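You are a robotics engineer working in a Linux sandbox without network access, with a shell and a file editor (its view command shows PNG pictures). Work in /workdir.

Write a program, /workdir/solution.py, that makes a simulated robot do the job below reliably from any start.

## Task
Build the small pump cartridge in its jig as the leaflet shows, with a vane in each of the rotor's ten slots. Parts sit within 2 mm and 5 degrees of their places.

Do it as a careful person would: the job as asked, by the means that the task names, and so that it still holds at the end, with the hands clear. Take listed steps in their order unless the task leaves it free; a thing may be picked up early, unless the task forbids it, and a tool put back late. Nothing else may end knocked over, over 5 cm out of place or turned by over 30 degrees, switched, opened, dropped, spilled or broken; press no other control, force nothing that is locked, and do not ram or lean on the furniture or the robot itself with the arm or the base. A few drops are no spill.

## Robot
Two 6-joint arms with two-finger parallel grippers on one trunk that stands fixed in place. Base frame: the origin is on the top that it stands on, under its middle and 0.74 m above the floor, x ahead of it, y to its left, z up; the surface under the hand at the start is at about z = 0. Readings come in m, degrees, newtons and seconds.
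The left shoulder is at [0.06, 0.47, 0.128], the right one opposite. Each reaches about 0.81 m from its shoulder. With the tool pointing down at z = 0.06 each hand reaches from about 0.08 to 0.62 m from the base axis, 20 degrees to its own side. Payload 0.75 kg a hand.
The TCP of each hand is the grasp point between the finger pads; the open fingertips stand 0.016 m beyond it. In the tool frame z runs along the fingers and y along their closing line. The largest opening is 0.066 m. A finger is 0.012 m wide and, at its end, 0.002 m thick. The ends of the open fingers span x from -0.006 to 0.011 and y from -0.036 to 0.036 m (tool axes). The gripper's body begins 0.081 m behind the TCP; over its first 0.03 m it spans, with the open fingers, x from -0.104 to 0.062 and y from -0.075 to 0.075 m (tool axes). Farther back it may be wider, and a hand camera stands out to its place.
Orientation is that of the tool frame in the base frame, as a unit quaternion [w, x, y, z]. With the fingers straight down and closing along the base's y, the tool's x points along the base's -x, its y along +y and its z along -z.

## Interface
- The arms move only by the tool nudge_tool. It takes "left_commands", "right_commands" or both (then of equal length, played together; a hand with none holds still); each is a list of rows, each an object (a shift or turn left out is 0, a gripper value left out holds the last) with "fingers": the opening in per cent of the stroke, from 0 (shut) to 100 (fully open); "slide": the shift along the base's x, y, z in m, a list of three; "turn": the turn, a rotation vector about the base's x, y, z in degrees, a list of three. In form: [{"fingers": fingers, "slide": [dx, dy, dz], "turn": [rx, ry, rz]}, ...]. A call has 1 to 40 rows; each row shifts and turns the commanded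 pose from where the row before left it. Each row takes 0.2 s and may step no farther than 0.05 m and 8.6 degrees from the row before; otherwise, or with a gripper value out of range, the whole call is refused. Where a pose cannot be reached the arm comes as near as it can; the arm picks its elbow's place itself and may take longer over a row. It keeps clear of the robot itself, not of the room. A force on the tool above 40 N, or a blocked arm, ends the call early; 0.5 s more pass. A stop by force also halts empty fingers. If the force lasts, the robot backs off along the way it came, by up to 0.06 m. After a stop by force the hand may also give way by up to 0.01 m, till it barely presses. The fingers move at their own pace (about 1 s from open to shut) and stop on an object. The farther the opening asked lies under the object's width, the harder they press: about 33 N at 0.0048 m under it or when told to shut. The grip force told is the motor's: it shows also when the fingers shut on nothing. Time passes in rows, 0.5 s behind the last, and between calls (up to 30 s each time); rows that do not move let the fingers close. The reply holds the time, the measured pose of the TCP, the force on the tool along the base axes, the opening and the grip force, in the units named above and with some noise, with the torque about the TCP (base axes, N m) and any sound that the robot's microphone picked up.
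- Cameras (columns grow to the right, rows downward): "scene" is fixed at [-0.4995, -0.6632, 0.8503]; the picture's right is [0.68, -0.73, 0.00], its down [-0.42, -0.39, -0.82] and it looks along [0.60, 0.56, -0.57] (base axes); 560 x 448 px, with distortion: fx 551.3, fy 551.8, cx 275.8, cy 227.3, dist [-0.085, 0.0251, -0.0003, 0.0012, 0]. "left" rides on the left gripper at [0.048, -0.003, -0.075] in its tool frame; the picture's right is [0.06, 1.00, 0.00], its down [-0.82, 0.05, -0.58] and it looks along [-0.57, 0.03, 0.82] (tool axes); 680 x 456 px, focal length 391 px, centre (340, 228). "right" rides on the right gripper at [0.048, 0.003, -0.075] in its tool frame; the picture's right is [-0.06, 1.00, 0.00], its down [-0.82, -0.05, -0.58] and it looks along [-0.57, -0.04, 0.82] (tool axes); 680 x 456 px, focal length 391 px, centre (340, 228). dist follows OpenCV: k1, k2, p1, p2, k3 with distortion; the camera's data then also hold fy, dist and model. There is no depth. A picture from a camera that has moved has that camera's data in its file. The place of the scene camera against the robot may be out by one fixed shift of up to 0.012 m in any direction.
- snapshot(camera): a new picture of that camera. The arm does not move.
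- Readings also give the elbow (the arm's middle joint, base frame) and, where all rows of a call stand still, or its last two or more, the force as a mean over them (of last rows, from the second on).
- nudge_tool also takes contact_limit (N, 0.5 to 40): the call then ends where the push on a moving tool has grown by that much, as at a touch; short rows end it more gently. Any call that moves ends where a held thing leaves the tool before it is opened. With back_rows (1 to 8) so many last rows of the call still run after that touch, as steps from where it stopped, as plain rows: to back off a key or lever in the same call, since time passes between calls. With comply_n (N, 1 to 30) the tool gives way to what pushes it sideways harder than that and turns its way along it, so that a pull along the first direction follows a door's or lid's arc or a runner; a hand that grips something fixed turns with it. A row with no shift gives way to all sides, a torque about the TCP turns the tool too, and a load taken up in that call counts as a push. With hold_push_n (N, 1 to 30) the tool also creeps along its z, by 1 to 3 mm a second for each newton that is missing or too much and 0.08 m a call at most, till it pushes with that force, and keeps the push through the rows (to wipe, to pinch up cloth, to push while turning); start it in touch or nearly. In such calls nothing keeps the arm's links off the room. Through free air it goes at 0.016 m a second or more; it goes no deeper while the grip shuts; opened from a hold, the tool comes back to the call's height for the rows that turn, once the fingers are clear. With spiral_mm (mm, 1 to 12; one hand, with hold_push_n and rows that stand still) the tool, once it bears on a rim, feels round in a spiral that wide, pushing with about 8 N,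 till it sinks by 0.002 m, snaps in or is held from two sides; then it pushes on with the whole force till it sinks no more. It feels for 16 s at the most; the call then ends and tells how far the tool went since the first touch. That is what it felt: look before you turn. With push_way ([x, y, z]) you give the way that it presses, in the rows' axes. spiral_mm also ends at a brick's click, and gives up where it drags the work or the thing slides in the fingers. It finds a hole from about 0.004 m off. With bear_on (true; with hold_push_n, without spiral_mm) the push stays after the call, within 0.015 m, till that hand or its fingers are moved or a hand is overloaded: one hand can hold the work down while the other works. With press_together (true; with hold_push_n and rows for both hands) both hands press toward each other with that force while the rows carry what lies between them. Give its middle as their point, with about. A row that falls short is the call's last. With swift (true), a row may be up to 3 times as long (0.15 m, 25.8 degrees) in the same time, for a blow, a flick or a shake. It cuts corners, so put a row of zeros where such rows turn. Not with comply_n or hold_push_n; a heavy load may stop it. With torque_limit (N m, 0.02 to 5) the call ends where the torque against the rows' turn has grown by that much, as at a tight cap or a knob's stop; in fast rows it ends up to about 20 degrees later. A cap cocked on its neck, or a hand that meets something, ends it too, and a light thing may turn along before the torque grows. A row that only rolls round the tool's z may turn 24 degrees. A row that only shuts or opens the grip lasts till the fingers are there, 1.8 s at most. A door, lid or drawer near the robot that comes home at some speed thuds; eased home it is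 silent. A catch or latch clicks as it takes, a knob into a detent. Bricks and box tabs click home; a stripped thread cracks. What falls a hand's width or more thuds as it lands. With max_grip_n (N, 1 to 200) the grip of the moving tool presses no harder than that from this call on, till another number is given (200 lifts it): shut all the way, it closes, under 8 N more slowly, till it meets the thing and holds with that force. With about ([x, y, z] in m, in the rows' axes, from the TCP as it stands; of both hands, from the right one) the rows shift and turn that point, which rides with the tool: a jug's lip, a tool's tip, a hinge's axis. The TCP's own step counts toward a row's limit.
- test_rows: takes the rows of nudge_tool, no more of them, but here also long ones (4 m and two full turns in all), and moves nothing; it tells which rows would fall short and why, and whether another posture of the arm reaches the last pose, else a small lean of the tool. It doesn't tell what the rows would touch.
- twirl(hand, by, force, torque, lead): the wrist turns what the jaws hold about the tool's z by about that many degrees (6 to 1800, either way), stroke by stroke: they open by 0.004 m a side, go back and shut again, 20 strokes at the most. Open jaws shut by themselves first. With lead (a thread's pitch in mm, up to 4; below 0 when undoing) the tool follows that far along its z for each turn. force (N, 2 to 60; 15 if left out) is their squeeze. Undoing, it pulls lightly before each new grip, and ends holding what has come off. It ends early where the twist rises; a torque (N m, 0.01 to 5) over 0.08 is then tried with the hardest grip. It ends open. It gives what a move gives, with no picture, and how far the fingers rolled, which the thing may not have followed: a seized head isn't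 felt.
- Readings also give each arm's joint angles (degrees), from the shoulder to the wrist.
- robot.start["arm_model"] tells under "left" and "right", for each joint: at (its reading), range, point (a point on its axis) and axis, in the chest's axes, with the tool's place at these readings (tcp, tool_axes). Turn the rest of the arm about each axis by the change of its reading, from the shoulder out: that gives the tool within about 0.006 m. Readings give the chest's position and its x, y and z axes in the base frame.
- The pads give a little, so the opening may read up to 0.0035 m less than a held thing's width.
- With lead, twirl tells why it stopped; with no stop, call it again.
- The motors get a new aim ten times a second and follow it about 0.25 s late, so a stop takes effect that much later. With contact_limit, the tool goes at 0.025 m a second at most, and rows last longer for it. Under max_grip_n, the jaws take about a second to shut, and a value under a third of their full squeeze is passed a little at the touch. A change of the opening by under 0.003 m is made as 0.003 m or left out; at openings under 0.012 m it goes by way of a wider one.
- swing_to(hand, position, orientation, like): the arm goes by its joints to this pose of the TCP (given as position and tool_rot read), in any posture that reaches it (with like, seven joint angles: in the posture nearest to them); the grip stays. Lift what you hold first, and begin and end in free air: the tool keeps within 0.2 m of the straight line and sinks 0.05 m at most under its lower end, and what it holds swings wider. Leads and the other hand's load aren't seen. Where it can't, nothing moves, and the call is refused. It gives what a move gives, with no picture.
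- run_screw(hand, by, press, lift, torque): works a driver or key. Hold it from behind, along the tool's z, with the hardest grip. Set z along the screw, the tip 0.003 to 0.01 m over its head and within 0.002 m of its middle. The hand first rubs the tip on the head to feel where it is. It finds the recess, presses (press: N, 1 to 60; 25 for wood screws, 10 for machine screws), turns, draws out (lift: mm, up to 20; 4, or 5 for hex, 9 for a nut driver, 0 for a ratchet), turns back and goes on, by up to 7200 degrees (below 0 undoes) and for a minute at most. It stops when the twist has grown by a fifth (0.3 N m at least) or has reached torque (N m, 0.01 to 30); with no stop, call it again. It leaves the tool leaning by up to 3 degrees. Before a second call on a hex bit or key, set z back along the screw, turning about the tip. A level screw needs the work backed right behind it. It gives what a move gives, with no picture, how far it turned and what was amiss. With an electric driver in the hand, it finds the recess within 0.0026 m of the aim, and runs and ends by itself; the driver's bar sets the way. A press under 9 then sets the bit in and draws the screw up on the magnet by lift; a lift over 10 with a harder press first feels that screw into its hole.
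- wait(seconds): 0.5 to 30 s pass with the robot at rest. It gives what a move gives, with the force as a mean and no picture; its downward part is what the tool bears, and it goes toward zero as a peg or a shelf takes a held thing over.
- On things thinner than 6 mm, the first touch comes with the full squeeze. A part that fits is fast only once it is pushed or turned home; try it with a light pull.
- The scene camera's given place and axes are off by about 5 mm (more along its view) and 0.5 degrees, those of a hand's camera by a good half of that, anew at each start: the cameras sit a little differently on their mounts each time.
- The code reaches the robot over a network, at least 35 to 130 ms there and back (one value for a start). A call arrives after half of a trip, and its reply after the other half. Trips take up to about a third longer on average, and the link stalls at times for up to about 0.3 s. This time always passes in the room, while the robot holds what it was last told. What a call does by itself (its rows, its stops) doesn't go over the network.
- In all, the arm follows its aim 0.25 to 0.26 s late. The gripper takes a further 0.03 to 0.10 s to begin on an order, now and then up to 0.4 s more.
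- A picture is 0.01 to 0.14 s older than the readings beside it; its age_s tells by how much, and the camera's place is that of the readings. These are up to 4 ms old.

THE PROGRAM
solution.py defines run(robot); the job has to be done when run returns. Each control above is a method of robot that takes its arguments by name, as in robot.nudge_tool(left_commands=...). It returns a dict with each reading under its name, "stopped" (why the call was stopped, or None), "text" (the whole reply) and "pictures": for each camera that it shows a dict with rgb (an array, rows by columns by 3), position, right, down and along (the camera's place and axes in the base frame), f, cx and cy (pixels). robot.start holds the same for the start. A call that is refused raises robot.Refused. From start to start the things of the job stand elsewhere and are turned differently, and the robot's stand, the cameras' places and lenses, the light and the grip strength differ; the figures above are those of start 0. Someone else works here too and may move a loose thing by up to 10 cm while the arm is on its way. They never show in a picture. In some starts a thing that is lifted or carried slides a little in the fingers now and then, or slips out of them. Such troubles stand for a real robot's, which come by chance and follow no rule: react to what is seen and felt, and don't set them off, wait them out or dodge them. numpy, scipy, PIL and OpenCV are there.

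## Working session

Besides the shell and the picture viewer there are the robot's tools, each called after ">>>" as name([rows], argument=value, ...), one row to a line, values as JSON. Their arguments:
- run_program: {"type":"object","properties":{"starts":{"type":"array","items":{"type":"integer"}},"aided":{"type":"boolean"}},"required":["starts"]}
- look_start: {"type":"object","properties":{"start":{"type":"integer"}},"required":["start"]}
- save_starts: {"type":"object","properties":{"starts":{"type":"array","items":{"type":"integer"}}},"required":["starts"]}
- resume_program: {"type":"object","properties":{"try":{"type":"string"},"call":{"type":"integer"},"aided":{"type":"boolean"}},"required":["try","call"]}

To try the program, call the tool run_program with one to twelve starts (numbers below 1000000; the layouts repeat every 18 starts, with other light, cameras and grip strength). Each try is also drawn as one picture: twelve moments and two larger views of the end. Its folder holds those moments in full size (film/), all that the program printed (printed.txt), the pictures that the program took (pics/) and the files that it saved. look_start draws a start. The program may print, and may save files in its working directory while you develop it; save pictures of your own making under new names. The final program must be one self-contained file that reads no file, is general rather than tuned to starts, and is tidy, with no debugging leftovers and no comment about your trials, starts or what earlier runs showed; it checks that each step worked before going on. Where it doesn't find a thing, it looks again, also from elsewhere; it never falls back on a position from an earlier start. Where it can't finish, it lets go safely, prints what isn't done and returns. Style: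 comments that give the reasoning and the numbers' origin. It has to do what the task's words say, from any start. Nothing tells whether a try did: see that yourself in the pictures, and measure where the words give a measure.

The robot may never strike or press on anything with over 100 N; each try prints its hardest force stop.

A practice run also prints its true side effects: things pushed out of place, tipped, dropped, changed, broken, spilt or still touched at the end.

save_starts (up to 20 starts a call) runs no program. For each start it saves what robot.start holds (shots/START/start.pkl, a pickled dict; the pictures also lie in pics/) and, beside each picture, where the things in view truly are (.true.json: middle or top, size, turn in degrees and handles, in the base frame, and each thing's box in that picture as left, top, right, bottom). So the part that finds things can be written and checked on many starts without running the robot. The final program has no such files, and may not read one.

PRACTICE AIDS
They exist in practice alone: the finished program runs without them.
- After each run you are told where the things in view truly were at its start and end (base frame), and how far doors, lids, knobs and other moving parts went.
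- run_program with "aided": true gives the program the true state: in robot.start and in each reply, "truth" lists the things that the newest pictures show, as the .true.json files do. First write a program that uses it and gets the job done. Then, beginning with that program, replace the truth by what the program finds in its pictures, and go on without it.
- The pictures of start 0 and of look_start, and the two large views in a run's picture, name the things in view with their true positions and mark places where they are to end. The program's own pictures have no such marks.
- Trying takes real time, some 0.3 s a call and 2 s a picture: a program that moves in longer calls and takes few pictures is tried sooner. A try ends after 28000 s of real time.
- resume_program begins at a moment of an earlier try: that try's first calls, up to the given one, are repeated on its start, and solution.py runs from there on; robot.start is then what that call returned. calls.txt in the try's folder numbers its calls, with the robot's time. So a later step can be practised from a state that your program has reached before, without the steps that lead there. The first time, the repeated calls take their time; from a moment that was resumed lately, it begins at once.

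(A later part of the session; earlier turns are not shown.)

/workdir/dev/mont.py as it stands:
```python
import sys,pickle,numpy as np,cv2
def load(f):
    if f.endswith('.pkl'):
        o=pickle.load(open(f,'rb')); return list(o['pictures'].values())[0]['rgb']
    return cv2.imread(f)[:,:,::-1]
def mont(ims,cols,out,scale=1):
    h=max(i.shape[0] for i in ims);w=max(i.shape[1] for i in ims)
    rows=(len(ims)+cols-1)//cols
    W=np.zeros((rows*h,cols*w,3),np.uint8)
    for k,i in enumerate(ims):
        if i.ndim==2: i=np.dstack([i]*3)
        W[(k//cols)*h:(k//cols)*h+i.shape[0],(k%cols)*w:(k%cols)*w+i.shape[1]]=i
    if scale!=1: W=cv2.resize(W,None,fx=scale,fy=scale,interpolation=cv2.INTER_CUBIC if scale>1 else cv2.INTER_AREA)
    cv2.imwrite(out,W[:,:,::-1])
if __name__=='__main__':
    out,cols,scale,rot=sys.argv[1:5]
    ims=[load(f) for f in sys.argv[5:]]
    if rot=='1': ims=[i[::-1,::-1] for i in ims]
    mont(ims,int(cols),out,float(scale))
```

```bash
cd /workdir && ls -la . src dev runs && cat src/a_head.py
```

```text
.:
total 44
drwxr-xr-x  8 agent agent 4096 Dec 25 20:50 .
drwxr-xr-x 22 root  root  4096 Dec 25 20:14 ..
drwxr-xr-x  2 agent agent 4096 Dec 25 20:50 dev
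drwxr-xr-x  2 agent agent 4096 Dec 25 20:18 pics
drwxr-xr-x 11 agent agent 4096 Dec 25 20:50 runs
drwxr-xr-x 20 agent agent 4096 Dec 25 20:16 shots
-rw-r--r--  1 agent agent 5053 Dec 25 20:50 solution.py
drwxr-xr-x  2 agent agent 4096 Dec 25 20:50 src
drwxr-xr-x  3 agent agent 4096 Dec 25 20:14 start0

dev:
total 116
drwxr-xr-x 2 agent agent 4096 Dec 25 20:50 .
drwxr-xr-x 8 agent agent 4096 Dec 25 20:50 ..
-rw-r--r-- 1 agent agent 2555 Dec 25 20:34 base.py
-rw-r--r-- 1 agent agent 2025 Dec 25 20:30 cover.pkl
-rw-r--r-- 1 agent agent  265 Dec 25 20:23 crop.py
-rw-r--r-- 1 agent agent  781 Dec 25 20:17 e1.py
-rw-r--r-- 1 agent agent 1058 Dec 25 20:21 e2.py
-rw-r--r-- 1 agent agent 1145 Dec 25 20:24 e3.py
-rw-r--r-- 1 agent agent  828 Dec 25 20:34 e4.py
-rw-r--r-- 1 agent agent 1922 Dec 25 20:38 e5.py
-rw-r--r-- 1 agent agent 1306 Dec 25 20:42 e6.py
-rw-r--r-- 1 agent agent 2654 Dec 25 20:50 e7.py
-rw-r--r-- 1 agent agent 3414 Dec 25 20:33 finger.pkl
-rw-r--r-- 1 agent agent  939 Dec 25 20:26 g1.py
-rw-r--r-- 1 agent agent 1313 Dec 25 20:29 g2.py
-rw-r--r-- 1 agent agent  699 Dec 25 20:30 g3.py
-rw-r--r-- 1 agent agent  561 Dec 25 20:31 g4.py
-rw-r--r-- 1 agent agent 3383 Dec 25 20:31 g5.py
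-rw-r--r-- 1 agent agent 1601 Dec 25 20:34 g6.py
-rw-r--r-- 1 agent agent 9190 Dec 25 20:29 geo.py
-rw-r--r-- 1 agent agent  861 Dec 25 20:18 mont.py
-rw-r--r-- 1 agent agent 4038 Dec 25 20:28 plate.pkl
-rw-r--r-- 1 agent agent 1942 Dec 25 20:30 ring.pkl
-rw-r--r-- 1 agent agent 1837 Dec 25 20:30 rotor.pkl
-rw-r--r-- 1 agent agent 1100 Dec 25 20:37 s1.py
-rw-r--r-- 1 agent agent  713 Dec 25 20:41 s2.py
-rw-r--r-- 1 agent agent 1678 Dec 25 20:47 s3.py

runs:
total 44
drwxr-xr-x 11 agent agent 4096 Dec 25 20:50 .
drwxr-xr-x  8 agent agent 4096 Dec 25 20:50 ..
drwxr-xr-x  4 agent agent 4096 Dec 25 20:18 002_start0
drwxr-xr-x  4 agent agent 4096 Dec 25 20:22 003_start0
drwxr-xr-x  4 agent agent 4096 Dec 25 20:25 004_start0
drwxr-xr-x  4 agent agent 4096 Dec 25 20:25 004_start17
drwxr-xr-x  4 agent agent 4096 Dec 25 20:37 005_start0
drwxr-xr-x  4 agent agent 4096 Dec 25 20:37 005_start5
drwxr-xr-x  4 agent agent 4096 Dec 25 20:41 006_start0
drwxr-xr-x  4 agent agent 4096 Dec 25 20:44 007_start0
drwxr-xr-x  4 agent agent 4096 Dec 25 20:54 008_start0

src:
total 12
drwxr-xr-x 2 agent agent 4096 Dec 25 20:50 .
drwxr-xr-x 8 agent agent 4096 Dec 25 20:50 ..
-rw-r--r-- 1 agent agent 2399 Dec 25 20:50 a_head.py
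"""Builds the small pump cartridge: rotor, cam ring, ten vanes, inlet cover.

Lengths are in mm and angles in degrees; poses are 4x4 matrices in the base frame.
"""
from collections import namedtuple

import cv2
import numpy as np
from scipy.spatial.transform import Rotation

UP = np.array([0.0, 0.0, 1.0])


class Trouble(Exception):
    """A step that could not be done."""


# ---------------------------------------------------------------- poses

def rot(vector):
    """Rotation matrix of a rotation vector in degrees."""
    return cv2.Rodrigues(np.radians(np.asarray(vector, float)))[0]


def rotvec(matrix):
    return Rotation.from_matrix(matrix[:3, :3]).as_rotvec(degrees=True)


def pose(place=(0, 0, 0), axes=None):
    T = np.eye(4)
    T[:3, 3] = place
    if axes is not None:
        T[:3, :3] = axes
    return T


def level(place, yaw):
    """An upright pose."""
    return pose(place, rot(UP * yaw))


def inv(T):
    return pose(-T[:3, :3].T @ T[:3, 3], T[:3, :3].T)


def apply(T, points):
    return np.asarray(points, float) @ T[:3, :3].T + T[:3, 3]


def nudged(T, twist):
    """T shifted by twist[:3] and turned about its own origin by twist[3:], along the outer axes."""
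    return pose(T[:3, 3] + twist[:3], rot(twist[3:]) @ T[:3, :3])


def twist_to(T, goal):
    """The twist with which nudged() takes T to goal."""
    return np.r_[goal[:3, 3] - T[:3, 3], rotvec(goal[:3, :3] @ T[:3, :3].T)]


def raised(T, height):
    return pose(T[:3, 3] + UP * height, T[:3, :3])


def yaw_of(T):
    return np.degrees(np.arctan2(T[1, 0] - T[0, 1], T[0, 0] + T[1, 1]))


def tilt_of(T):
    return np.degrees(np.arccos(np.clip(T[2, 2], -1, 1)))


def wrap(angle, period=360.0):
    return (angle + period / 2) % period - period / 2


def polar(radius, angle, z=0.0):
    return np.array([radius * np.cos(np.radians(angle)), radius * np.sin(np.radians(angle)), z])


def bearing(vector):
    return np.degrees(np.arctan2(vector[1], vector[0]))


def norm(vector):
    return float(np.linalg.norm(vector))


def unit(vectors):
    return vectors / np.maximum(np.linalg.norm(vectors, axis=-1, keepdims=True), 1e-9)


def pointing_down(yaw, lean=0.0):
    """Tool axes with the fingers down. The camera then looks along the bearing yaw;
    a positive lean swings the fingertips back under it, so that it looks more steeply."""
    return rot(UP * yaw) @ rot([0, 180 + lean, 0])
```

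```bash
cd /workdir && cat dev/geo.py dev/g5.py dev/e7.py dev/base.py
```

```text
import sys; sys.path.insert(0,'/workdir/dev')
import numpy as np, cv2, pickle
from scipy.spatial.transform import Rotation as Rot
from scipy.optimize import least_squares
from scipy import ndimage as ndi
from mont import mont
def T4(R,p):
    T=np.eye(4);T[:3,:3]=R;T[:3,3]=p;return T
def loadpic(f):
    o=pickle.load(open(f,'rb'));c=list(o['pictures'].values())[0]
    R=np.array([c['right'],c['down'],c['along']]).T
    u,_,v=np.linalg.svd(R)
    return dict(rgb=c['rgb'],T=T4(u@v,c['position']),f=c['f'],cx=c['cx'],cy=c['cy'],o=o,name=f)
def proj(pic,M,P,f=None,c=None):
    Q=P@M[:3,:3].T+M[:3,3]
    f=f or pic['f'];c=c if c is not None else (pic['cx']-0.5,pic['cy']-0.5)
    return Q[:,:2]/Q[:,2:]*f+c
def step(M,x): return M@T4(Rot.from_rotvec(x[:3]).as_matrix(),x[3:6])
def circ(c,r,z,n,a0=0,a1=360,r2=None):
    a=np.radians(a0+(a1-a0)*(np.arange(n)+.5)/n);r2=r2 or r
    return np.c_[c[0]+r*np.cos(a),c[1]+r2*np.sin(a),np.full(n,z)],np.c_[-r*np.sin(a),r2*np.cos(a),0*a]/r
def line(a,b,n):
    a=np.array(a,float);b=np.array(b,float);t=(np.arange(n)+.5)/n
    return a+t[:,None]*(b-a),np.tile((b-a)/np.linalg.norm(b-a),(n,1))
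def pol(r,a): return np.array([r*np.cos(np.radians(a)),r*np.sin(np.radians(a))])
def sil(c,r,z0,z1,eye,n):
    d=eye[:2]-c;a=np.degrees(np.arctan2(d[1],d[0]));b=np.degrees(np.arccos(min(1,r/np.linalg.norm(d))))
    return [line([*(c+pol(r,a+s*b)),z0],[*(c+pol(r,a+s*b)),z1],n) for s in(1,-1)]
def cat(L): return np.vstack([l[0] for l in L]),np.vstack([l[1] for l in L])
def draw(pic,uv,s=3,box=None,col=(255,0,0)):
    if box is None:
        lo=np.maximum(uv.min(0)-8,0).astype(int);hi=np.minimum(uv.max(0)+8,[679,455]).astype(int)
    else: lo,hi=np.array(box[:2]),np.array(box[2:])
    im=cv2.resize(pic['rgb'][lo[1]:hi[1],lo[0]:hi[0]],None,fx=s,fy=s,interpolation=cv2.INTER_CUBIC).copy()
    for u in uv: cv2.circle(im,tuple(np.round(((u-lo+.5)*s-.5)*16).astype(int)),14,col,-1,cv2.LINE_AA,4)
    return im
def edges(pic,uv,nn,R,sg=None):
    g=pic.setdefault('g',cv2.GaussianBlur(pic['rgb'].astype(np.float32),(0,0),0.7))
    s=np.arange(-R-1,R+1.01,.5)
    X=(uv[:,None]+s[None,:,None]*nn[:,None]).astype(np.float32)
    v=cv2.remap(g,X[...,0],X[...,1],cv2.INTER_CUBIC,borderMode=cv2.BORDER_REPLICATE)
    d=np.linalg.norm(v[:,2:]-v[:,:-2],axis=2);s=s[1:-1]
    pk=(d[:,1:-1]>=d[:,:-2])&(d[:,1:-1]>=d[:,2:])
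    sc=np.sqrt(d[:,1:-1])*pk*np.exp(-.5*(s[1:-1]/(R*.8))**2);k=sc.argmax(1)+1;i=np.arange(len(k))
    a,b,c=d[i,k-1],d[i,k],d[i,k+1]
    return s[k]+.5*np.clip(.5*(a-c)/np.minimum(a-2*b+c,-1e-6),-.5,.5),b*(sc.max(1)>0)
def visible(P,eye,solid):
    d=eye-P;d/=np.linalg.norm(d,axis=1)[:,None]
    t=np.r_[1.5,2.5,4,np.arange(6,90,2.)]
    return ~solid((P[:,None]+t[None,:,None]*d[:,None])).any(1)
def fingermask(pic):
    if 'fm' not in pic:
        g=cv2.GaussianBlur(pic['rgb'],(0,0),1.5).max(2)
        m=cv2.morphologyEx((g<62).astype(np.uint8),cv2.MORPH_OPEN,np.ones((9,9)))
        l,n=ndi.label(m);keep=set(l[-1,:])|set(l[150:,0])|set(l[150:,-1]);keep.discard(0)
        pic['fm']=cv2.dilate(np.isin(l,list(keep)).astype(np.uint8),np.ones((13,13)))>0
    return pic['fm']
def bundle(pics,Ms,model,g,free,Rs=(6,4,3,2,2),intr=False,I=None):
    """Ms: model(mm)->camera(mm)"""
    I=np.zeros(3) if I is None else I
    for R in Rs:
        obs=[]
        for pic,M in zip(pics,Ms):
            eye=np.linalg.inv(M)[:3,3];P,Tn,solid=model(g,eye)
            pr=lambda P:proj(pic,M,P,pic['f']+I[0],(pic['cx']-.5+I[1],pic['cy']-.5+I[2]))
            uv=pr(P);t=pr(P+.1*Tn)-uv;t/=np.linalg.norm(t,axis=1)[:,None];nn=np.c_[-t[:,1],t[:,0]]
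            ok=visible(P,eye,solid)&(uv>4).all(1)&(uv<[675,451]).all(1)
            ij=np.clip(uv,0,[679,455]).astype(int);ok&=~fingermask(pic)[ij[:,1],ij[:,0]]
            o,m=edges(pic,uv,nn,R);ok&=m>6
            obs.append((ok,(uv+o[:,None]*nn)[ok],nn[ok],np.minimum(m[ok]/25,1)**.5,eye));pic['uv']=uv[ok]
        n=len(pics)
        def res(x):
            g2=dict(g);g2.update({k:g[k]+v for k,v in zip(free,x[6*n:])});J=I+(x[-3:] if intr else 0);out=[]
            for i,(pic,M,(ok,q,nn,w,eye)) in enumerate(zip(pics,Ms,obs)):
                P=model(g2,eye)[0][ok]
                out.append(((proj(pic,step(M,x[6*i:6*i+6]),P,pic['f']+J[0],(pic['cx']-.5+J[1],pic['cy']-.5+J[2]))-q)*nn).sum(1)*w)
            return np.concatenate(out+[x[6*n:]*0.05])
        r=least_squares(res,np.zeros(6*n+len(free)+3*intr),loss='cauchy',f_scale=R/5,x_scale='jac',max_nfev=8,diff_step=None)
        Ms=[step(M,r.x[6*i:6*i+6]) for i,M in enumerate(Ms)]
        g=dict(g);g.update({k:g[k]+v for k,v in zip(free,r.x[6*n:])})
        if intr: I=I+r.x[-3:]
    return Ms,g,np.median(np.abs(r.fun)),I
def Mread(pic,xyz,yaw):
    T=pic['T'].copy();T[:3,3]*=1000
    return np.linalg.inv(T)@T4(Rot.from_euler('z',yaw,degrees=True).as_matrix(),np.array(xyz)*1000)
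def coarse(pic,M,model,g,rng=45,scales=(.94,.97,1,1.03,1.06),rolls=(-6,-3,0,3,6)):
    G=cv2.GaussianBlur(pic['rgb'].astype(np.float32),(0,0),1.5)
    gx=cv2.Sobel(G,-1,1,0)/8;gy=cv2.Sobel(G,-1,0,1)/8
    a,b,c=(gx*gx).sum(2),(gx*gy).sum(2),(gy*gy).sum(2);n=a+c+30;k=~fingermask(pic)
    C=np.pad((a-c)/n*k,200);S=np.pad(2*b/n*k,200);best=(-1,)
    for s in scales:
      for ro in rolls:
        M2=step(M,np.r_[0,0,np.radians(ro),0,0,0]);M2[:3,3]*=s
        eye=np.linalg.inv(M2)[:3,3];P,Tn,solid=model(g,eye);ok=visible(P,eye,solid);P,Tn=P[ok][::2],Tn[ok][::2]
        uv=proj(pic,M2,P);t=proj(pic,M2,P+.1*Tn)-uv;an=2*np.arctan2(t[:,0],-t[:,1]);acc=0
        for (u,v),q in zip(np.round(np.clip(uv,-100,[780,556])).astype(int)+200,an):
            acc=acc+np.cos(q)*C[v-rng:v+rng+1,u-rng:u+rng+1]+np.sin(q)*S[v-rng:v+rng+1,u-rng:u+rng+1]
        acc/=len(uv);j=np.unravel_index(acc.argmax(),acc.shape)
        if acc[j]>best[0]:
            M3=M2.copy();z=(M2@[0,0,25,1])[2];M3[:2,3]+=np.array([j[1]-rng,j[0]-rng])*z/pic['f'];best=(acc[j],M3)
    return best[1]
def inz(P,a,b): return (P[...,2]>a)&(P[...,2]<b)
def rad(P,c=(0,0)): return np.hypot(P[...,0]-c[0],P[...,1]-c[1])
GP=dict(zp=26,R=46,rk=32.5,wk=1.4,ak=19,rh=41,wh=1.9,ah=45,akc=45,rs=8,zs=70,rs2=6,rp=39.5,wp=2.4,zpin=75,wp2=1.5,bx=60,by=60,zb=14)
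def plate(g,eye):
    z=g['zp'];L=[circ((0,0),g['R'],z,90),circ((0,0),g['rs2'],g['zs'],20)]
    for sx,sy in((1,1),(1,-1),(-1,1),(-1,-1)):
        a=np.degrees(np.arctan2(sy*np.sin(np.radians(g['akc'])),sx*np.cos(np.radians(g['akc']))))
        L+=[circ((0,0),g['rk']+s*g['wk'],z,10,a-g['ak'],a+g['ak']) for s in(1,-1)]
        L+=[circ(pol(g['rk'],a+g['ak']),g['wk'],z,3,a+g['ak']+30,a+g['ak']+150),circ(pol(g['rk'],a-g['ak']),g['wk'],z,3,a-g['ak']-150,a-g['ak']-30)]
        L+=[circ(pol(g['rh'],g['ah'])*[sx,sy],g['wh'],z,10)]
    L+=sil(np.zeros(2),g['rs'],z+3,g['zs']-4,eye,12)
    for s in(1,-1):
        c=np.array([s*g['rp'],0]);L+=sil(c,g['wp'],z+2,g['zpin']-3,eye,12)+[circ(c,g['wp2'],g['zpin'],8)]
        L+=[line([s*g['bx'],-45,g['zb']],[s*g['bx'],45,g['zb']],20),line([-45,s*g['by'],g['zb']],[45,s*g['by'],g['zb']],20)]
    def solid(P): return (rad(P)<g['R'])&inz(P,0,z)|(rad(P)<g['rs']-.5)&inz(P,0,g['zs']-1)|(rad(np.abs(P),(g['rp'],0))<g['wp']-.5)&inz(P,0,g['zpin']-.5)
    return *cat(L),solid
GR=dict(R=31,H=34,rb=9.2,w=2,r0=20.5,ro=30.7,zh1=24,zh2=10,wh=1.3)
def rotor(g,eye):
    H=g['H'];L=[circ((0,0),g['rb'],H,30)]+sil(np.zeros(2),g['R'],2,H-2,eye,10)
    for k in range(10):
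        a=36*k;u=pol(1,a);v=pol(1,a+90)
        L+=[circ((0,0),g['ro'],H,7,a+5,a+31),circ((0,0),g['R'],0,5,a+5,a+31),line([*(u*g['r0']-v*1.4),H],[*(u*g['r0']+v*1.4),H],3)]
        for s in(1,-1):
            L+=[line([*(u*(g['r0']+.7)+s*v*g['w']),H],[*(u*30+s*v*g['w']),H],7),line([*(u*30.9+s*v*g['w']),2],[*(u*30.9+s*v*g['w']),H-2],5)]
    def solid(P): return (rad(P)<g['R']-.3)&inz(P,-1,H-.2)
    return *cat(L),solid
GC=dict(R=46,H=34,ro=45.7,a=33,b=35,rh=40.3,ah=48,wh=2.5,rp=39.1,wp=2.7,a0=33,b0=35)
def ring(g,eye):
    H=g['H'];L=[circ((0,0),g['ro'],H,90),circ((0,0),g['R'],0,60),circ((0,0),g['a'],H,80,r2=g['b']),circ((0,0),g['a0'],0,60,r2=g['b0'])]+sil(np.zeros(2),g['R'],2,H-2,eye,8)
    for sx,sy in((1,1),(1,-1),(-1,1),(-1,-1)): L+=[circ(pol(g['rh'],g['ah'])*[sx,sy],g['wh'],H,12)]
    for s in(1,-1): L+=[circ((s*g['rp'],0),g['wp'],H,12)]
    def solid(P): return (rad(P)<g['R']-.3)&(np.hypot(P[...,0]/g['a'],P[...,1]/g['b'])>1.01)&inz(P,-1,H-.2)
    return *cat(L),solid
GV=dict(R=46,ro=45.7,H=12,Hb=28,rb=16,rb2=15.7,ri=9,rz=11,rh=40.3,ah=48,wh=2.5,rp=39.1,wp=2.7,nw=14,nr=35)
def cover(g,eye):
    H=g['H'];L=[circ((0,0),g['ro'],H,40,a-70,a+70) for a in(0,180)]+[circ((0,0),g['R'],0,30,a-70,a+70) for a in(0,180)]
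    L+=[circ((0,0),g['rb2'],g['Hb'],40),circ((0,0),g['rb'],H,30),circ((0,0),g['ri'],g['Hb'],24),circ((0,0),g['rz'],g['Hb'],24)]+sil(np.zeros(2),g['rb'],H+1,g['Hb']-1,eye,6)
    for sx,sy in((1,1),(1,-1),(-1,1),(-1,-1)): L+=[circ(pol(g['rh'],g['ah'])*[sx,sy],g['wh'],H,12),line([sx*g['nw'],sy*(g['nr']+.5),H],[sx*g['nw'],sy*43,H],6)]
    for s in(1,-1): L+=[circ((s*g['rp'],0),g['wp'],H,12),line([-12,s*g['nr'],H],[12,s*g['nr'],H],14)]
    def solid(P): return (rad(P)<g['R']-.3)&inz(P,-1,H-.2)&~((abs(P[...,0])<g['nw'])&(abs(P[...,1])>g['nr']))|(rad(P)<g['rb']-.3)&inz(P,0,g['Hb']-.2)
    return *cat(L),solid
from geo import *
def nominal(h):
    s=1 if h=='left' else -1
    al=np.array([-.5738,.0345*s,.8183]);ri=np.array([.06*s,.9982,0]);al/=np.linalg.norm(al);ri-=al*(ri@al);ri/=np.linalg.norm(ri)
    return T4(np.array([ri,np.cross(al,ri),al]).T,[47.6,-2.9*s,-75.3 if s>0 else -76.1])
data=[]
for st in range(18):
    d=pickle.load(open(f'../shots/{st}/start.pkl','rb'))
    for h in('left','right'):
        c=d['pictures'][h];data.append(((st,h),dict(rgb=c['rgb'],f=c['f'],cx=340,cy=228),d[h+'_gripper_width']*1000))
for st in(0,17):
    for f in(70,40,20,10):
        p=loadpic(f'../runs/004_start{st}/finger{f}.pkl');data.append(((st,'left'),p,p['o']['read']['left_gripper_width']*1000))
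for n,w in(('v2',13.5),):
    data.append(((0,'right'),loadpic(f'../runs/003_start0/{n}.pkl'),w))
keys=sorted(set(d[0] for d in data))
def corners(pic):
    g=cv2.GaussianBlur(pic['rgb'].astype(np.float32).mean(2),(0,0),.7);return g
G0=dict(xa=7.5,xb=-3.5,za=16,zb=16,y0=0.,ta=2,xc=-12,yc=3,xd=15,yd=22)
def model(g,w):
    L=[]
    for s in(1,-1):
        y=w/2+g['y0'];A=np.array([g['xa'],y,g['za']]);B=np.array([g['xb'],y,g['zb']]);C=np.array([g['xc'],y+g['yc'],-30]);A2=A+[0,g['ta'],0];D=np.array([g['xd'],y+g['yd'],-15])
        for a,b,n,sg in((A+(B-A)*.15,B+(A-B)*.15,14,1),(B+(C-B)*.04,C,30,1),(A2+(D-A2)*.05,A2+(D-A2)*.8,24,-1),(A+[0,.5,0],A2-[0,.5,0],3,-1)):
            P,T=line(a*[1,s,1],b*[1,s,1],n);L.append((P,T*sg*s))
    return cat(L)
def find(pic,uv,nn,R):
    g=pic.setdefault('gg',np.log(corners(pic)+40));s=np.arange(-R-1,R+1.01,.5)
    X=(uv[:,None]+s[None,:,None]*nn[:,None]).astype(np.float32)
    g=corners(pic)
    v=cv2.remap(g,X[...,0],X[...,1],cv2.INTER_CUBIC,borderMode=cv2.BORDER_REPLICATE);d=v[:,2:]-v[:,:-2];s=s[1:-1]
    k=(d[:,1:-1]).argmax(1)+1;i=np.arange(len(k));a,b,c=d[i,k-1],d[i,k],d[i,k+1]
    return s[k]+.5*np.clip(.5*(a-c)/np.minimum(a-2*b+c,-1e-6),-.5,.5),b
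X={k:np.zeros(6) for k in keys};g=dict(G0);free=list(G0)
def MM(k,x): 
    N=nominal(k[1]);N=T4(N[:3,:3]@Rot.from_rotvec(x[:3],degrees=True).as_matrix(),N[:3,3]+x[3:]);return np.linalg.inv(N)
for R in(30,20,12,8,5,3,2,2):
    obs=[]
    for k,pic,w in data:
        M=MM(k,X[k]);P,T=model(g,w);uv=proj(pic,M,P);t=proj(pic,M,P+.1*T)-uv;t/=np.linalg.norm(t,axis=1)[:,None];nn=np.c_[-t[:,1],t[:,0]]
        o,m=find(pic,uv,nn,R);ok=(m>8)&(uv>3).all(1)&(uv<[676,452]).all(1);obs.append((ok,(uv+o[:,None]*nn)[ok],nn[ok]));pic['uv']=uv[ok]
    def res(x):
        g2=dict(zip(free,x[-len(free):]));xs=x[:-len(free)].reshape(-1,6);Ms={k:MM(k,v) for k,v in zip(keys,xs)}
        out=[((proj(pic,Ms[k],model(g2,w)[0][ok])-q)*nn).sum(1) for (k,pic,w),(ok,q,nn) in zip(data,obs)]
        r=np.concatenate(out);c=max(R/8,.4);r=np.sign(r)*c*np.sqrt(np.log1p((r/c)**2))
        return np.r_[r,(xs/[.2,.2,.2,1.6,1.6,1.6]).ravel()*.7,(x[-len(free):]-list(G0.values()))*.05]
    r=least_squares(res,np.r_[np.ravel([X[k] for k in keys]),[g[k] for k in free]],max_nfev=4)
    g=dict(zip(free,r.x[-len(free):]));X=dict(zip(keys,r.x[:-len(free)].reshape(-1,6)))
    print(R,np.median(abs(r.fun)),{k:round(float(v),2) for k,v in g.items()},flush=True)
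A=np.array(list(X.values()));print(A.mean(0),A.std(0));print(X[(0,'left')],X[(17,'left')],X[(0,'right')])
mont([draw(p,p['uv'],1,(100,100,580,330)) for k,p,w in [data[i] for i in(0,5,9,13,37,39)]],3,'../pics/m1.png')
pickle.dump((g,X),open('finger.pkl','wb'))
import pickle
JOINTS=[0,1,3,4,5,6]
class Kin:
    def __init__(s,m):
        s.at=np.array(m['at'])[JOINTS];s.points=np.array(m['point'])[JOINTS]*1000+[0,0,128];s.axes=unit(np.array(m['axis'])[JOINTS])
        s.tool=pose(np.array(m['tcp'])*1000+[0,0,128],Rotation.from_matrix(np.array(m['tool_axes']).T).as_matrix())
    def forward(s,q):
        T=np.eye(4);P=[];A=[]
        for p,a,d in zip(s.points,s.axes,q-s.at):
            P.append(apply(T,p));A.append(T[:3,:3]@a);R=rot(a*d);T=T@pose(p-R@p,R)
        T=T@s.tool;P=np.array(P);A=np.array(A)
        return T,np.vstack([np.radians(np.cross(A,T[:3,3]-P)).T,A.T])
class A2:
    def __init__(s,robot,h):
        s.r=robot;s.h=h;s.k=Kin(robot.start['arm_model'][h]);s.take(robot.start);s.play=np.zeros(6);s.D=np.array([.2,.6,.35,.2,.25,.25])
    def take(s,r):
        w,x,y,z=r[s.h+'_tool_rot'];s.T=pose(np.array(r[s.h+'_position'])*1000,Rotation.from_quat([x,y,z,w]).as_matrix());s.q=np.array(r[s.h+'_joint angles'])[JOINTS];s.J=s.k.forward(s.q)[1]
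    def send(s,tw,n=None,still=1):
        n=n or int(max(1,np.ceil(norm(tw[:3])/40),np.ceil(norm(tw[3:])/8)));T0=s.T
        s.take(s.r.nudge_tool(**{s.h+'_commands':[{'slide':(tw[:3]/n/1000).tolist(),'turn':(tw[3:]/n).tolist()}]*n+[{}]*still}))
        s.play=np.clip(s.play+np.linalg.solve(s.J,tw-twist_to(T0,s.T)),-s.D,s.D)
    def step(s,G,mode,kap=.7):
        e=twist_to(s.T,G)
        if norm(e[3:])<.6: e[3:]=0
        dq=np.linalg.solve(s.J,e)
        if mode.startswith('wrist') and norm(e[:2])<1.5:
            dq=np.linalg.solve(s.J,np.r_[0,0,e[2] if abs(e[2])>.7 else 0,0,0,0]);dq[3:5]+=np.linalg.solve(s.J[:2,3:5],e[:2])
        if mode.endswith('play'):
            eff=abs(dq)*np.maximum(np.linalg.norm(s.J[:3],axis=0),1);sg=np.sign(dq)
            dq=dq+sg*np.maximum(s.D*kap-sg*s.play,0)*np.clip(eff/.3,0,1)
        s.send(s.J@dq)
def run(robot):
    np.set_printoptions(linewidth=200,suppress=True,precision=1)
    L=A2(robot,'left');R=A2(robot,'right');R.send(twist_to(R.T,pose([250,-350,300],pointing_down(0))))
    rng=np.random.default_rng(0);out={}
    for mode in('plain','play','wrist','wristplay'):
        for k in range(8):
            G=pose([270+rng.normal()*20,[50,150][k%2]+rng.normal()*20,115],pointing_down(rng.uniform(-40,40)))
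            L.send(twist_to(L.T,raised(G,20)+pose(np.r_[rng.normal(size=2)*3,0])-np.eye(4)));L.send(twist_to(L.T,G));E=[twist_to(G,L.T)]
            for i in range(7): L.step(G,mode);E.append(twist_to(G,L.T))
            for i in range(5): G=raised(G,-1);L.step(G,mode);E.append(twist_to(G,L.T))
            out.setdefault(mode,[]).append(E)
    pickle.dump(out,open('out.pkl','wb'))
import numpy as np, pickle, time
from scipy.spatial.transform import Rotation as Rot
DOWN=np.array([[-1.,0,0],[0,1,0],[0,0,-1]])
def Rz(d): return Rot.from_euler('z',d,degrees=True).as_matrix()
def Ry(d): return Rot.from_euler('y',d,degrees=True).as_matrix()
def Rx(d): return Rot.from_euler('x',d,degrees=True).as_matrix()
def q2R(q): return Rot.from_quat([q[1],q[2],q[3],q[0]]).as_matrix()
class Arm:
    def __init__(s,robot,h):
        s.r=robot;s.h=h;s.last=robot.start;s.n=0;s.log=[]
    @property
    def p(s): return np.array(s.last[s.h+'_position'])
    @property
    def R(s): return q2R(s.last[s.h+'_tool_rot'])
    def rows(s,rows,**k):
        s.last=s.r.nudge_tool(**{s.h+'_commands':rows},**k)
        if s.last['stopped']: print('STOP',s.last['stopped'])
        return s.last
    def rel(s,d,rv=(0,0,0),f=None,step=0.04,still=1,**k):
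        d=np.array(d,float);rv=np.array(rv,float)
        n=int(max(1,np.ceil(np.linalg.norm(d)/step),np.ceil(np.linalg.norm(rv)/8)))
        row={'slide':list(map(float,d/n)),'turn':list(map(float,rv/n))}
        if f is not None: row['fingers']=f
        return s.rows([row]*n+[{}]*still,**k)
    def go(s,p,R=None,f=None,**k):
        rv=Rot.from_matrix(R@s.R.T).as_rotvec(degrees=True) if R is not None else (0,0,0)
        return s.rel(np.array(p)-s.p,rv,f,**k)
    def snap(s,tag,cam=None):
        o=s.r.snapshot(camera=cam or s.h)
        pickle.dump(o,open(f'{tag}.pkl','wb'))
        return o
    def show(s,t=''):
        print(t,'t',s.last['time_s'],'p',s.p,'rv',np.round(Rot.from_matrix(s.R@DOWN.T).as_rotvec(degrees=True),2),'F',s.last[s.h+'_force'],'w',s.last[s.h+'_gripper_width'],s.last[s.h+'_grip_force'],'q',s.last[s.h+'_joint angles'])
    def snap2(s,tag,cam=None):
        o=s.r.snapshot(camera=cam or s.h)
        o['read']={k:v for k,v in s.last.items() if k not in('pictures','text')}
        o['model']=s.r.start['arm_model']
        pickle.dump(o,open(f'{tag}.pkl','wb'))
        return o
    def view(s,tgt,yaw,tilt,dist,f=None):
        R=Rz(yaw)@Ry(tilt)@DOWN
        cam=np.array(tgt)-dist*(R@np.array([-0.45,0,0.893]))
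        p=cam-R@np.array([0.048,0,-0.075])
        s.go(p,R,f=f,still=3)
def fk(m,q):
    T=np.eye(4)
    for a,p,ax,qq in zip(m['at'],m['point'],m['axis'],q):
        ax=np.array(ax,float)
        if not ax.any(): continue
        R=Rot.from_rotvec(ax/np.linalg.norm(ax)*(qq-a),degrees=True).as_matrix();S=np.eye(4);S[:3,:3]=R;S[:3,3]=p-R@p;T=T@S
    S=np.eye(4);u,_,v=np.linalg.svd(np.array(m['tool_axes']).T);S[:3,:3]=u@v;S[:3,3]=m['tcp'];return T@S
```

View /workdir/start0/pics/000_scene.png

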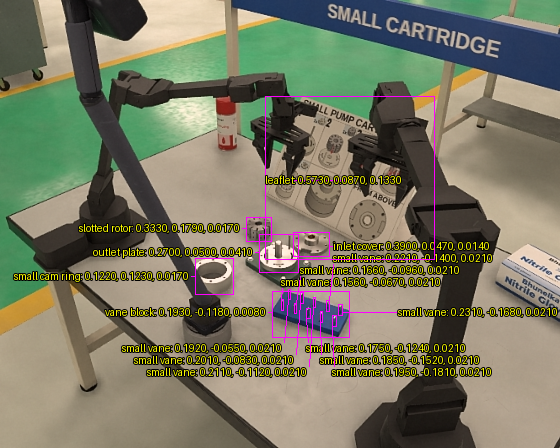

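```bash
cd /workdir && python3 - <<'E'
import json,glob
for s in range(18):
    d={}
    for f in sorted(glob.glob(f'shots/{s}/pics/*.true.json')+glob.glob(f'shots/{s}/*.true.json')):
        j=json.load(open(f))
        if s==0 and not d: print(json.dumps(j)[:1500])
        L=j if isinstance(j,list) else j.get('things',j)
        for t in L: d[t['name']]=t
    print(s,' | '.join(f"{k[:10]} {[int(1000*x) for x in (v.get('middle') or v.get('top'))[:2]]} {v.get('turn_deg',v.get('turn'))}" for k,v in d.items() if 'vane' not in k or 'block' in k or 'holder' in k))
E
ls runs/004_start0 runs/003_start0 runs/002_start0; cat dev/mont.py dev/crop.py
```

```text
{"time_s": 0.0, "things": [{"name": "slotted rotor", "centre": [0.333, 0.179, 0.017], "size": [0.062, 0.062, 0.034], "yaw": 109.0, "tilt": 0, "foot_top_z": [0.0, 0.034], "box": [400, 0, 507, 91]}, {"name": "small cam ring", "centre": [0.122, 0.123, 0.017], "size": [0.092, 0.092, 0.034], "yaw": 135.0, "tilt": 0, "foot_top_z": [0.0, 0.034]}, {"name": "inlet cover", "centre": [0.39, 0.047, 0.014], "size": [0.088, 0.092, 0.028], "yaw": 22.0, "tilt": 0, "foot_top_z": [0.0, 0.028], "box": [197, 39, 321, 163]}, {"name": "small vane", "centre": [0.156, -0.067, 0.021], "size": [0.01, 0.003, 0.034], "yaw": 19.0, "tilt": 0, "foot_top_z": [0.004, 0.038]}, {"name": "small vane", "centre": [0.166, -0.096, 0.021], "size": [0.01, 0.003, 0.034], "yaw": 19.0, "tilt": 0, "foot_top_z": [0.004, 0.038]}, {"name": "small vane", "centre": [0.175, -0.124, 0.021], "size": [0.01, 0.003, 0.034], "yaw": 19.0, "tilt": 0, "foot_top_z": [0.004, 0.038]}, {"name": "small vane", "centre": [0.185, -0.152, 0.021], "size": [0.01, 0.003, 0.034], "yaw": 19.0, "tilt": 0, "foot_top_z": [0.004, 0.038]}, {"name": "small vane", "centre": [0.195, -0.181, 0.021], "size":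 [0.01, 0.003, 0.034], "yaw": 19.0, "tilt": 0, "foot_top_z": [0.004, 0.038]}, {"name": "small vane", "centre": [0.192, -0.055, 0.021], "size": [0.01, 0.003, 0.034], "yaw": 19.0, "tilt": 0, "foot_top_z": [0.004, 0.038]}, {"name": "small vane", "centre": [0.201, -0.083, 0.021], "size": [0.01, 0.003, 0.034], "yaw": 19.0, "tilt": 0, "foot_top_z": [0.004, 0.038
runs/002_start0:
a0.pkl
b0.pkl
b1.pkl
b2.pkl
b3.pkl
b4.pkl
b5.pkl
b6.pkl
c0.pkl
c1.pkl
c2.pkl
c3.pkl
calls.txt
d0.pkl
d1.pkl
d2.pkl
d3.pkl
film
film.png
pics
printed.txt
solution.py

runs/003_start0:
calls.txt
film
film.png
l4.pkl
pics
printed.txt
solution.py
v0.pkl
v1.pkl
v2.pkl
v3.pkl
v4.pkl
v5.pkl

runs/004_start0:
block0.pkl
block1.pkl
block2.pkl
block3.pkl
calls.txt
cover0.pkl
cover1.pkl
cover2.pkl
cover3.pkl
film
film.png
finger0.pkl
finger10.pkl
finger100.pkl
finger20.pkl
finger40.pkl
finger70.pkl
pics
plate0.pkl
plate1.pkl
plate10.pkl
plate11.pkl
plate12.pkl
plate13.pkl
plate2.pkl
plate3.pkl
plate4.pkl
plate5.pkl
plate6.pkl
plate7.pkl
plate8.pkl
plate9.pkl
printed.txt
ring0.pkl
ring1.pkl
ring2.pkl
ring3.pkl
rotor0.pkl
rotor1.pkl
rotor2.pkl
rotor3.pkl
solution.py
import sys,pickle,numpy as np,cv2
def load(f):
    if f.endswith('.pkl'):
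        o=pickle.load(open(f,'rb')); return list(o['pictures'].values())[0]['rgb']
    return cv2.imread(f)[:,:,::-1]
def mont(ims,cols,out,scale=1):
    h=max(i.shape[0] for i in ims);w=max(i.shape[1] for i in ims)
    rows=(len(ims)+cols-1)//cols
    W=np.zeros((rows*h,cols*w,3),np.uint8)
    for k,i in enumerate(ims):
        if i.ndim==2: i=np.dstack([i]*3)
        W[(k//cols)*h:(k//cols)*h+i.shape[0],(k%cols)*w:(k%cols)*w+i.shape[1]]=i
    if scale!=1: W=cv2.resize(W,None,fx=scale,fy=scale,interpolation=cv2.INTER_CUBIC if scale>1 else cv2.INTER_AREA)
    cv2.imwrite(out,W[:,:,::-1])
if __name__=='__main__':
    out,cols,scale,rot=sys.argv[1:5]
    ims=[load(f) for f in sys.argv[5:]]
    if rot=='1': ims=[i[::-1,::-1] for i in ims]
    mont(ims,int(cols),out,float(scale))
import sys; sys.path.insert(0,'/workdir/dev')
from mont import *
def crop(f,x,y,w,h,s,rot=True):
    im=load(f) if isinstance(f,str) else f
    c=im[y:y+h,x:x+w]
    c=cv2.resize(c,None,fx=s,fy=s,interpolation=cv2.INTER_CUBIC)
    return c[::-1,::-1] if rot else cTraceback (most recent call last):
  File "<stdin>", line 9, in <module>
  File "<stdin>", line 9, in <genexpr>
TypeError: 'NoneType' object is not subscriptable
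```

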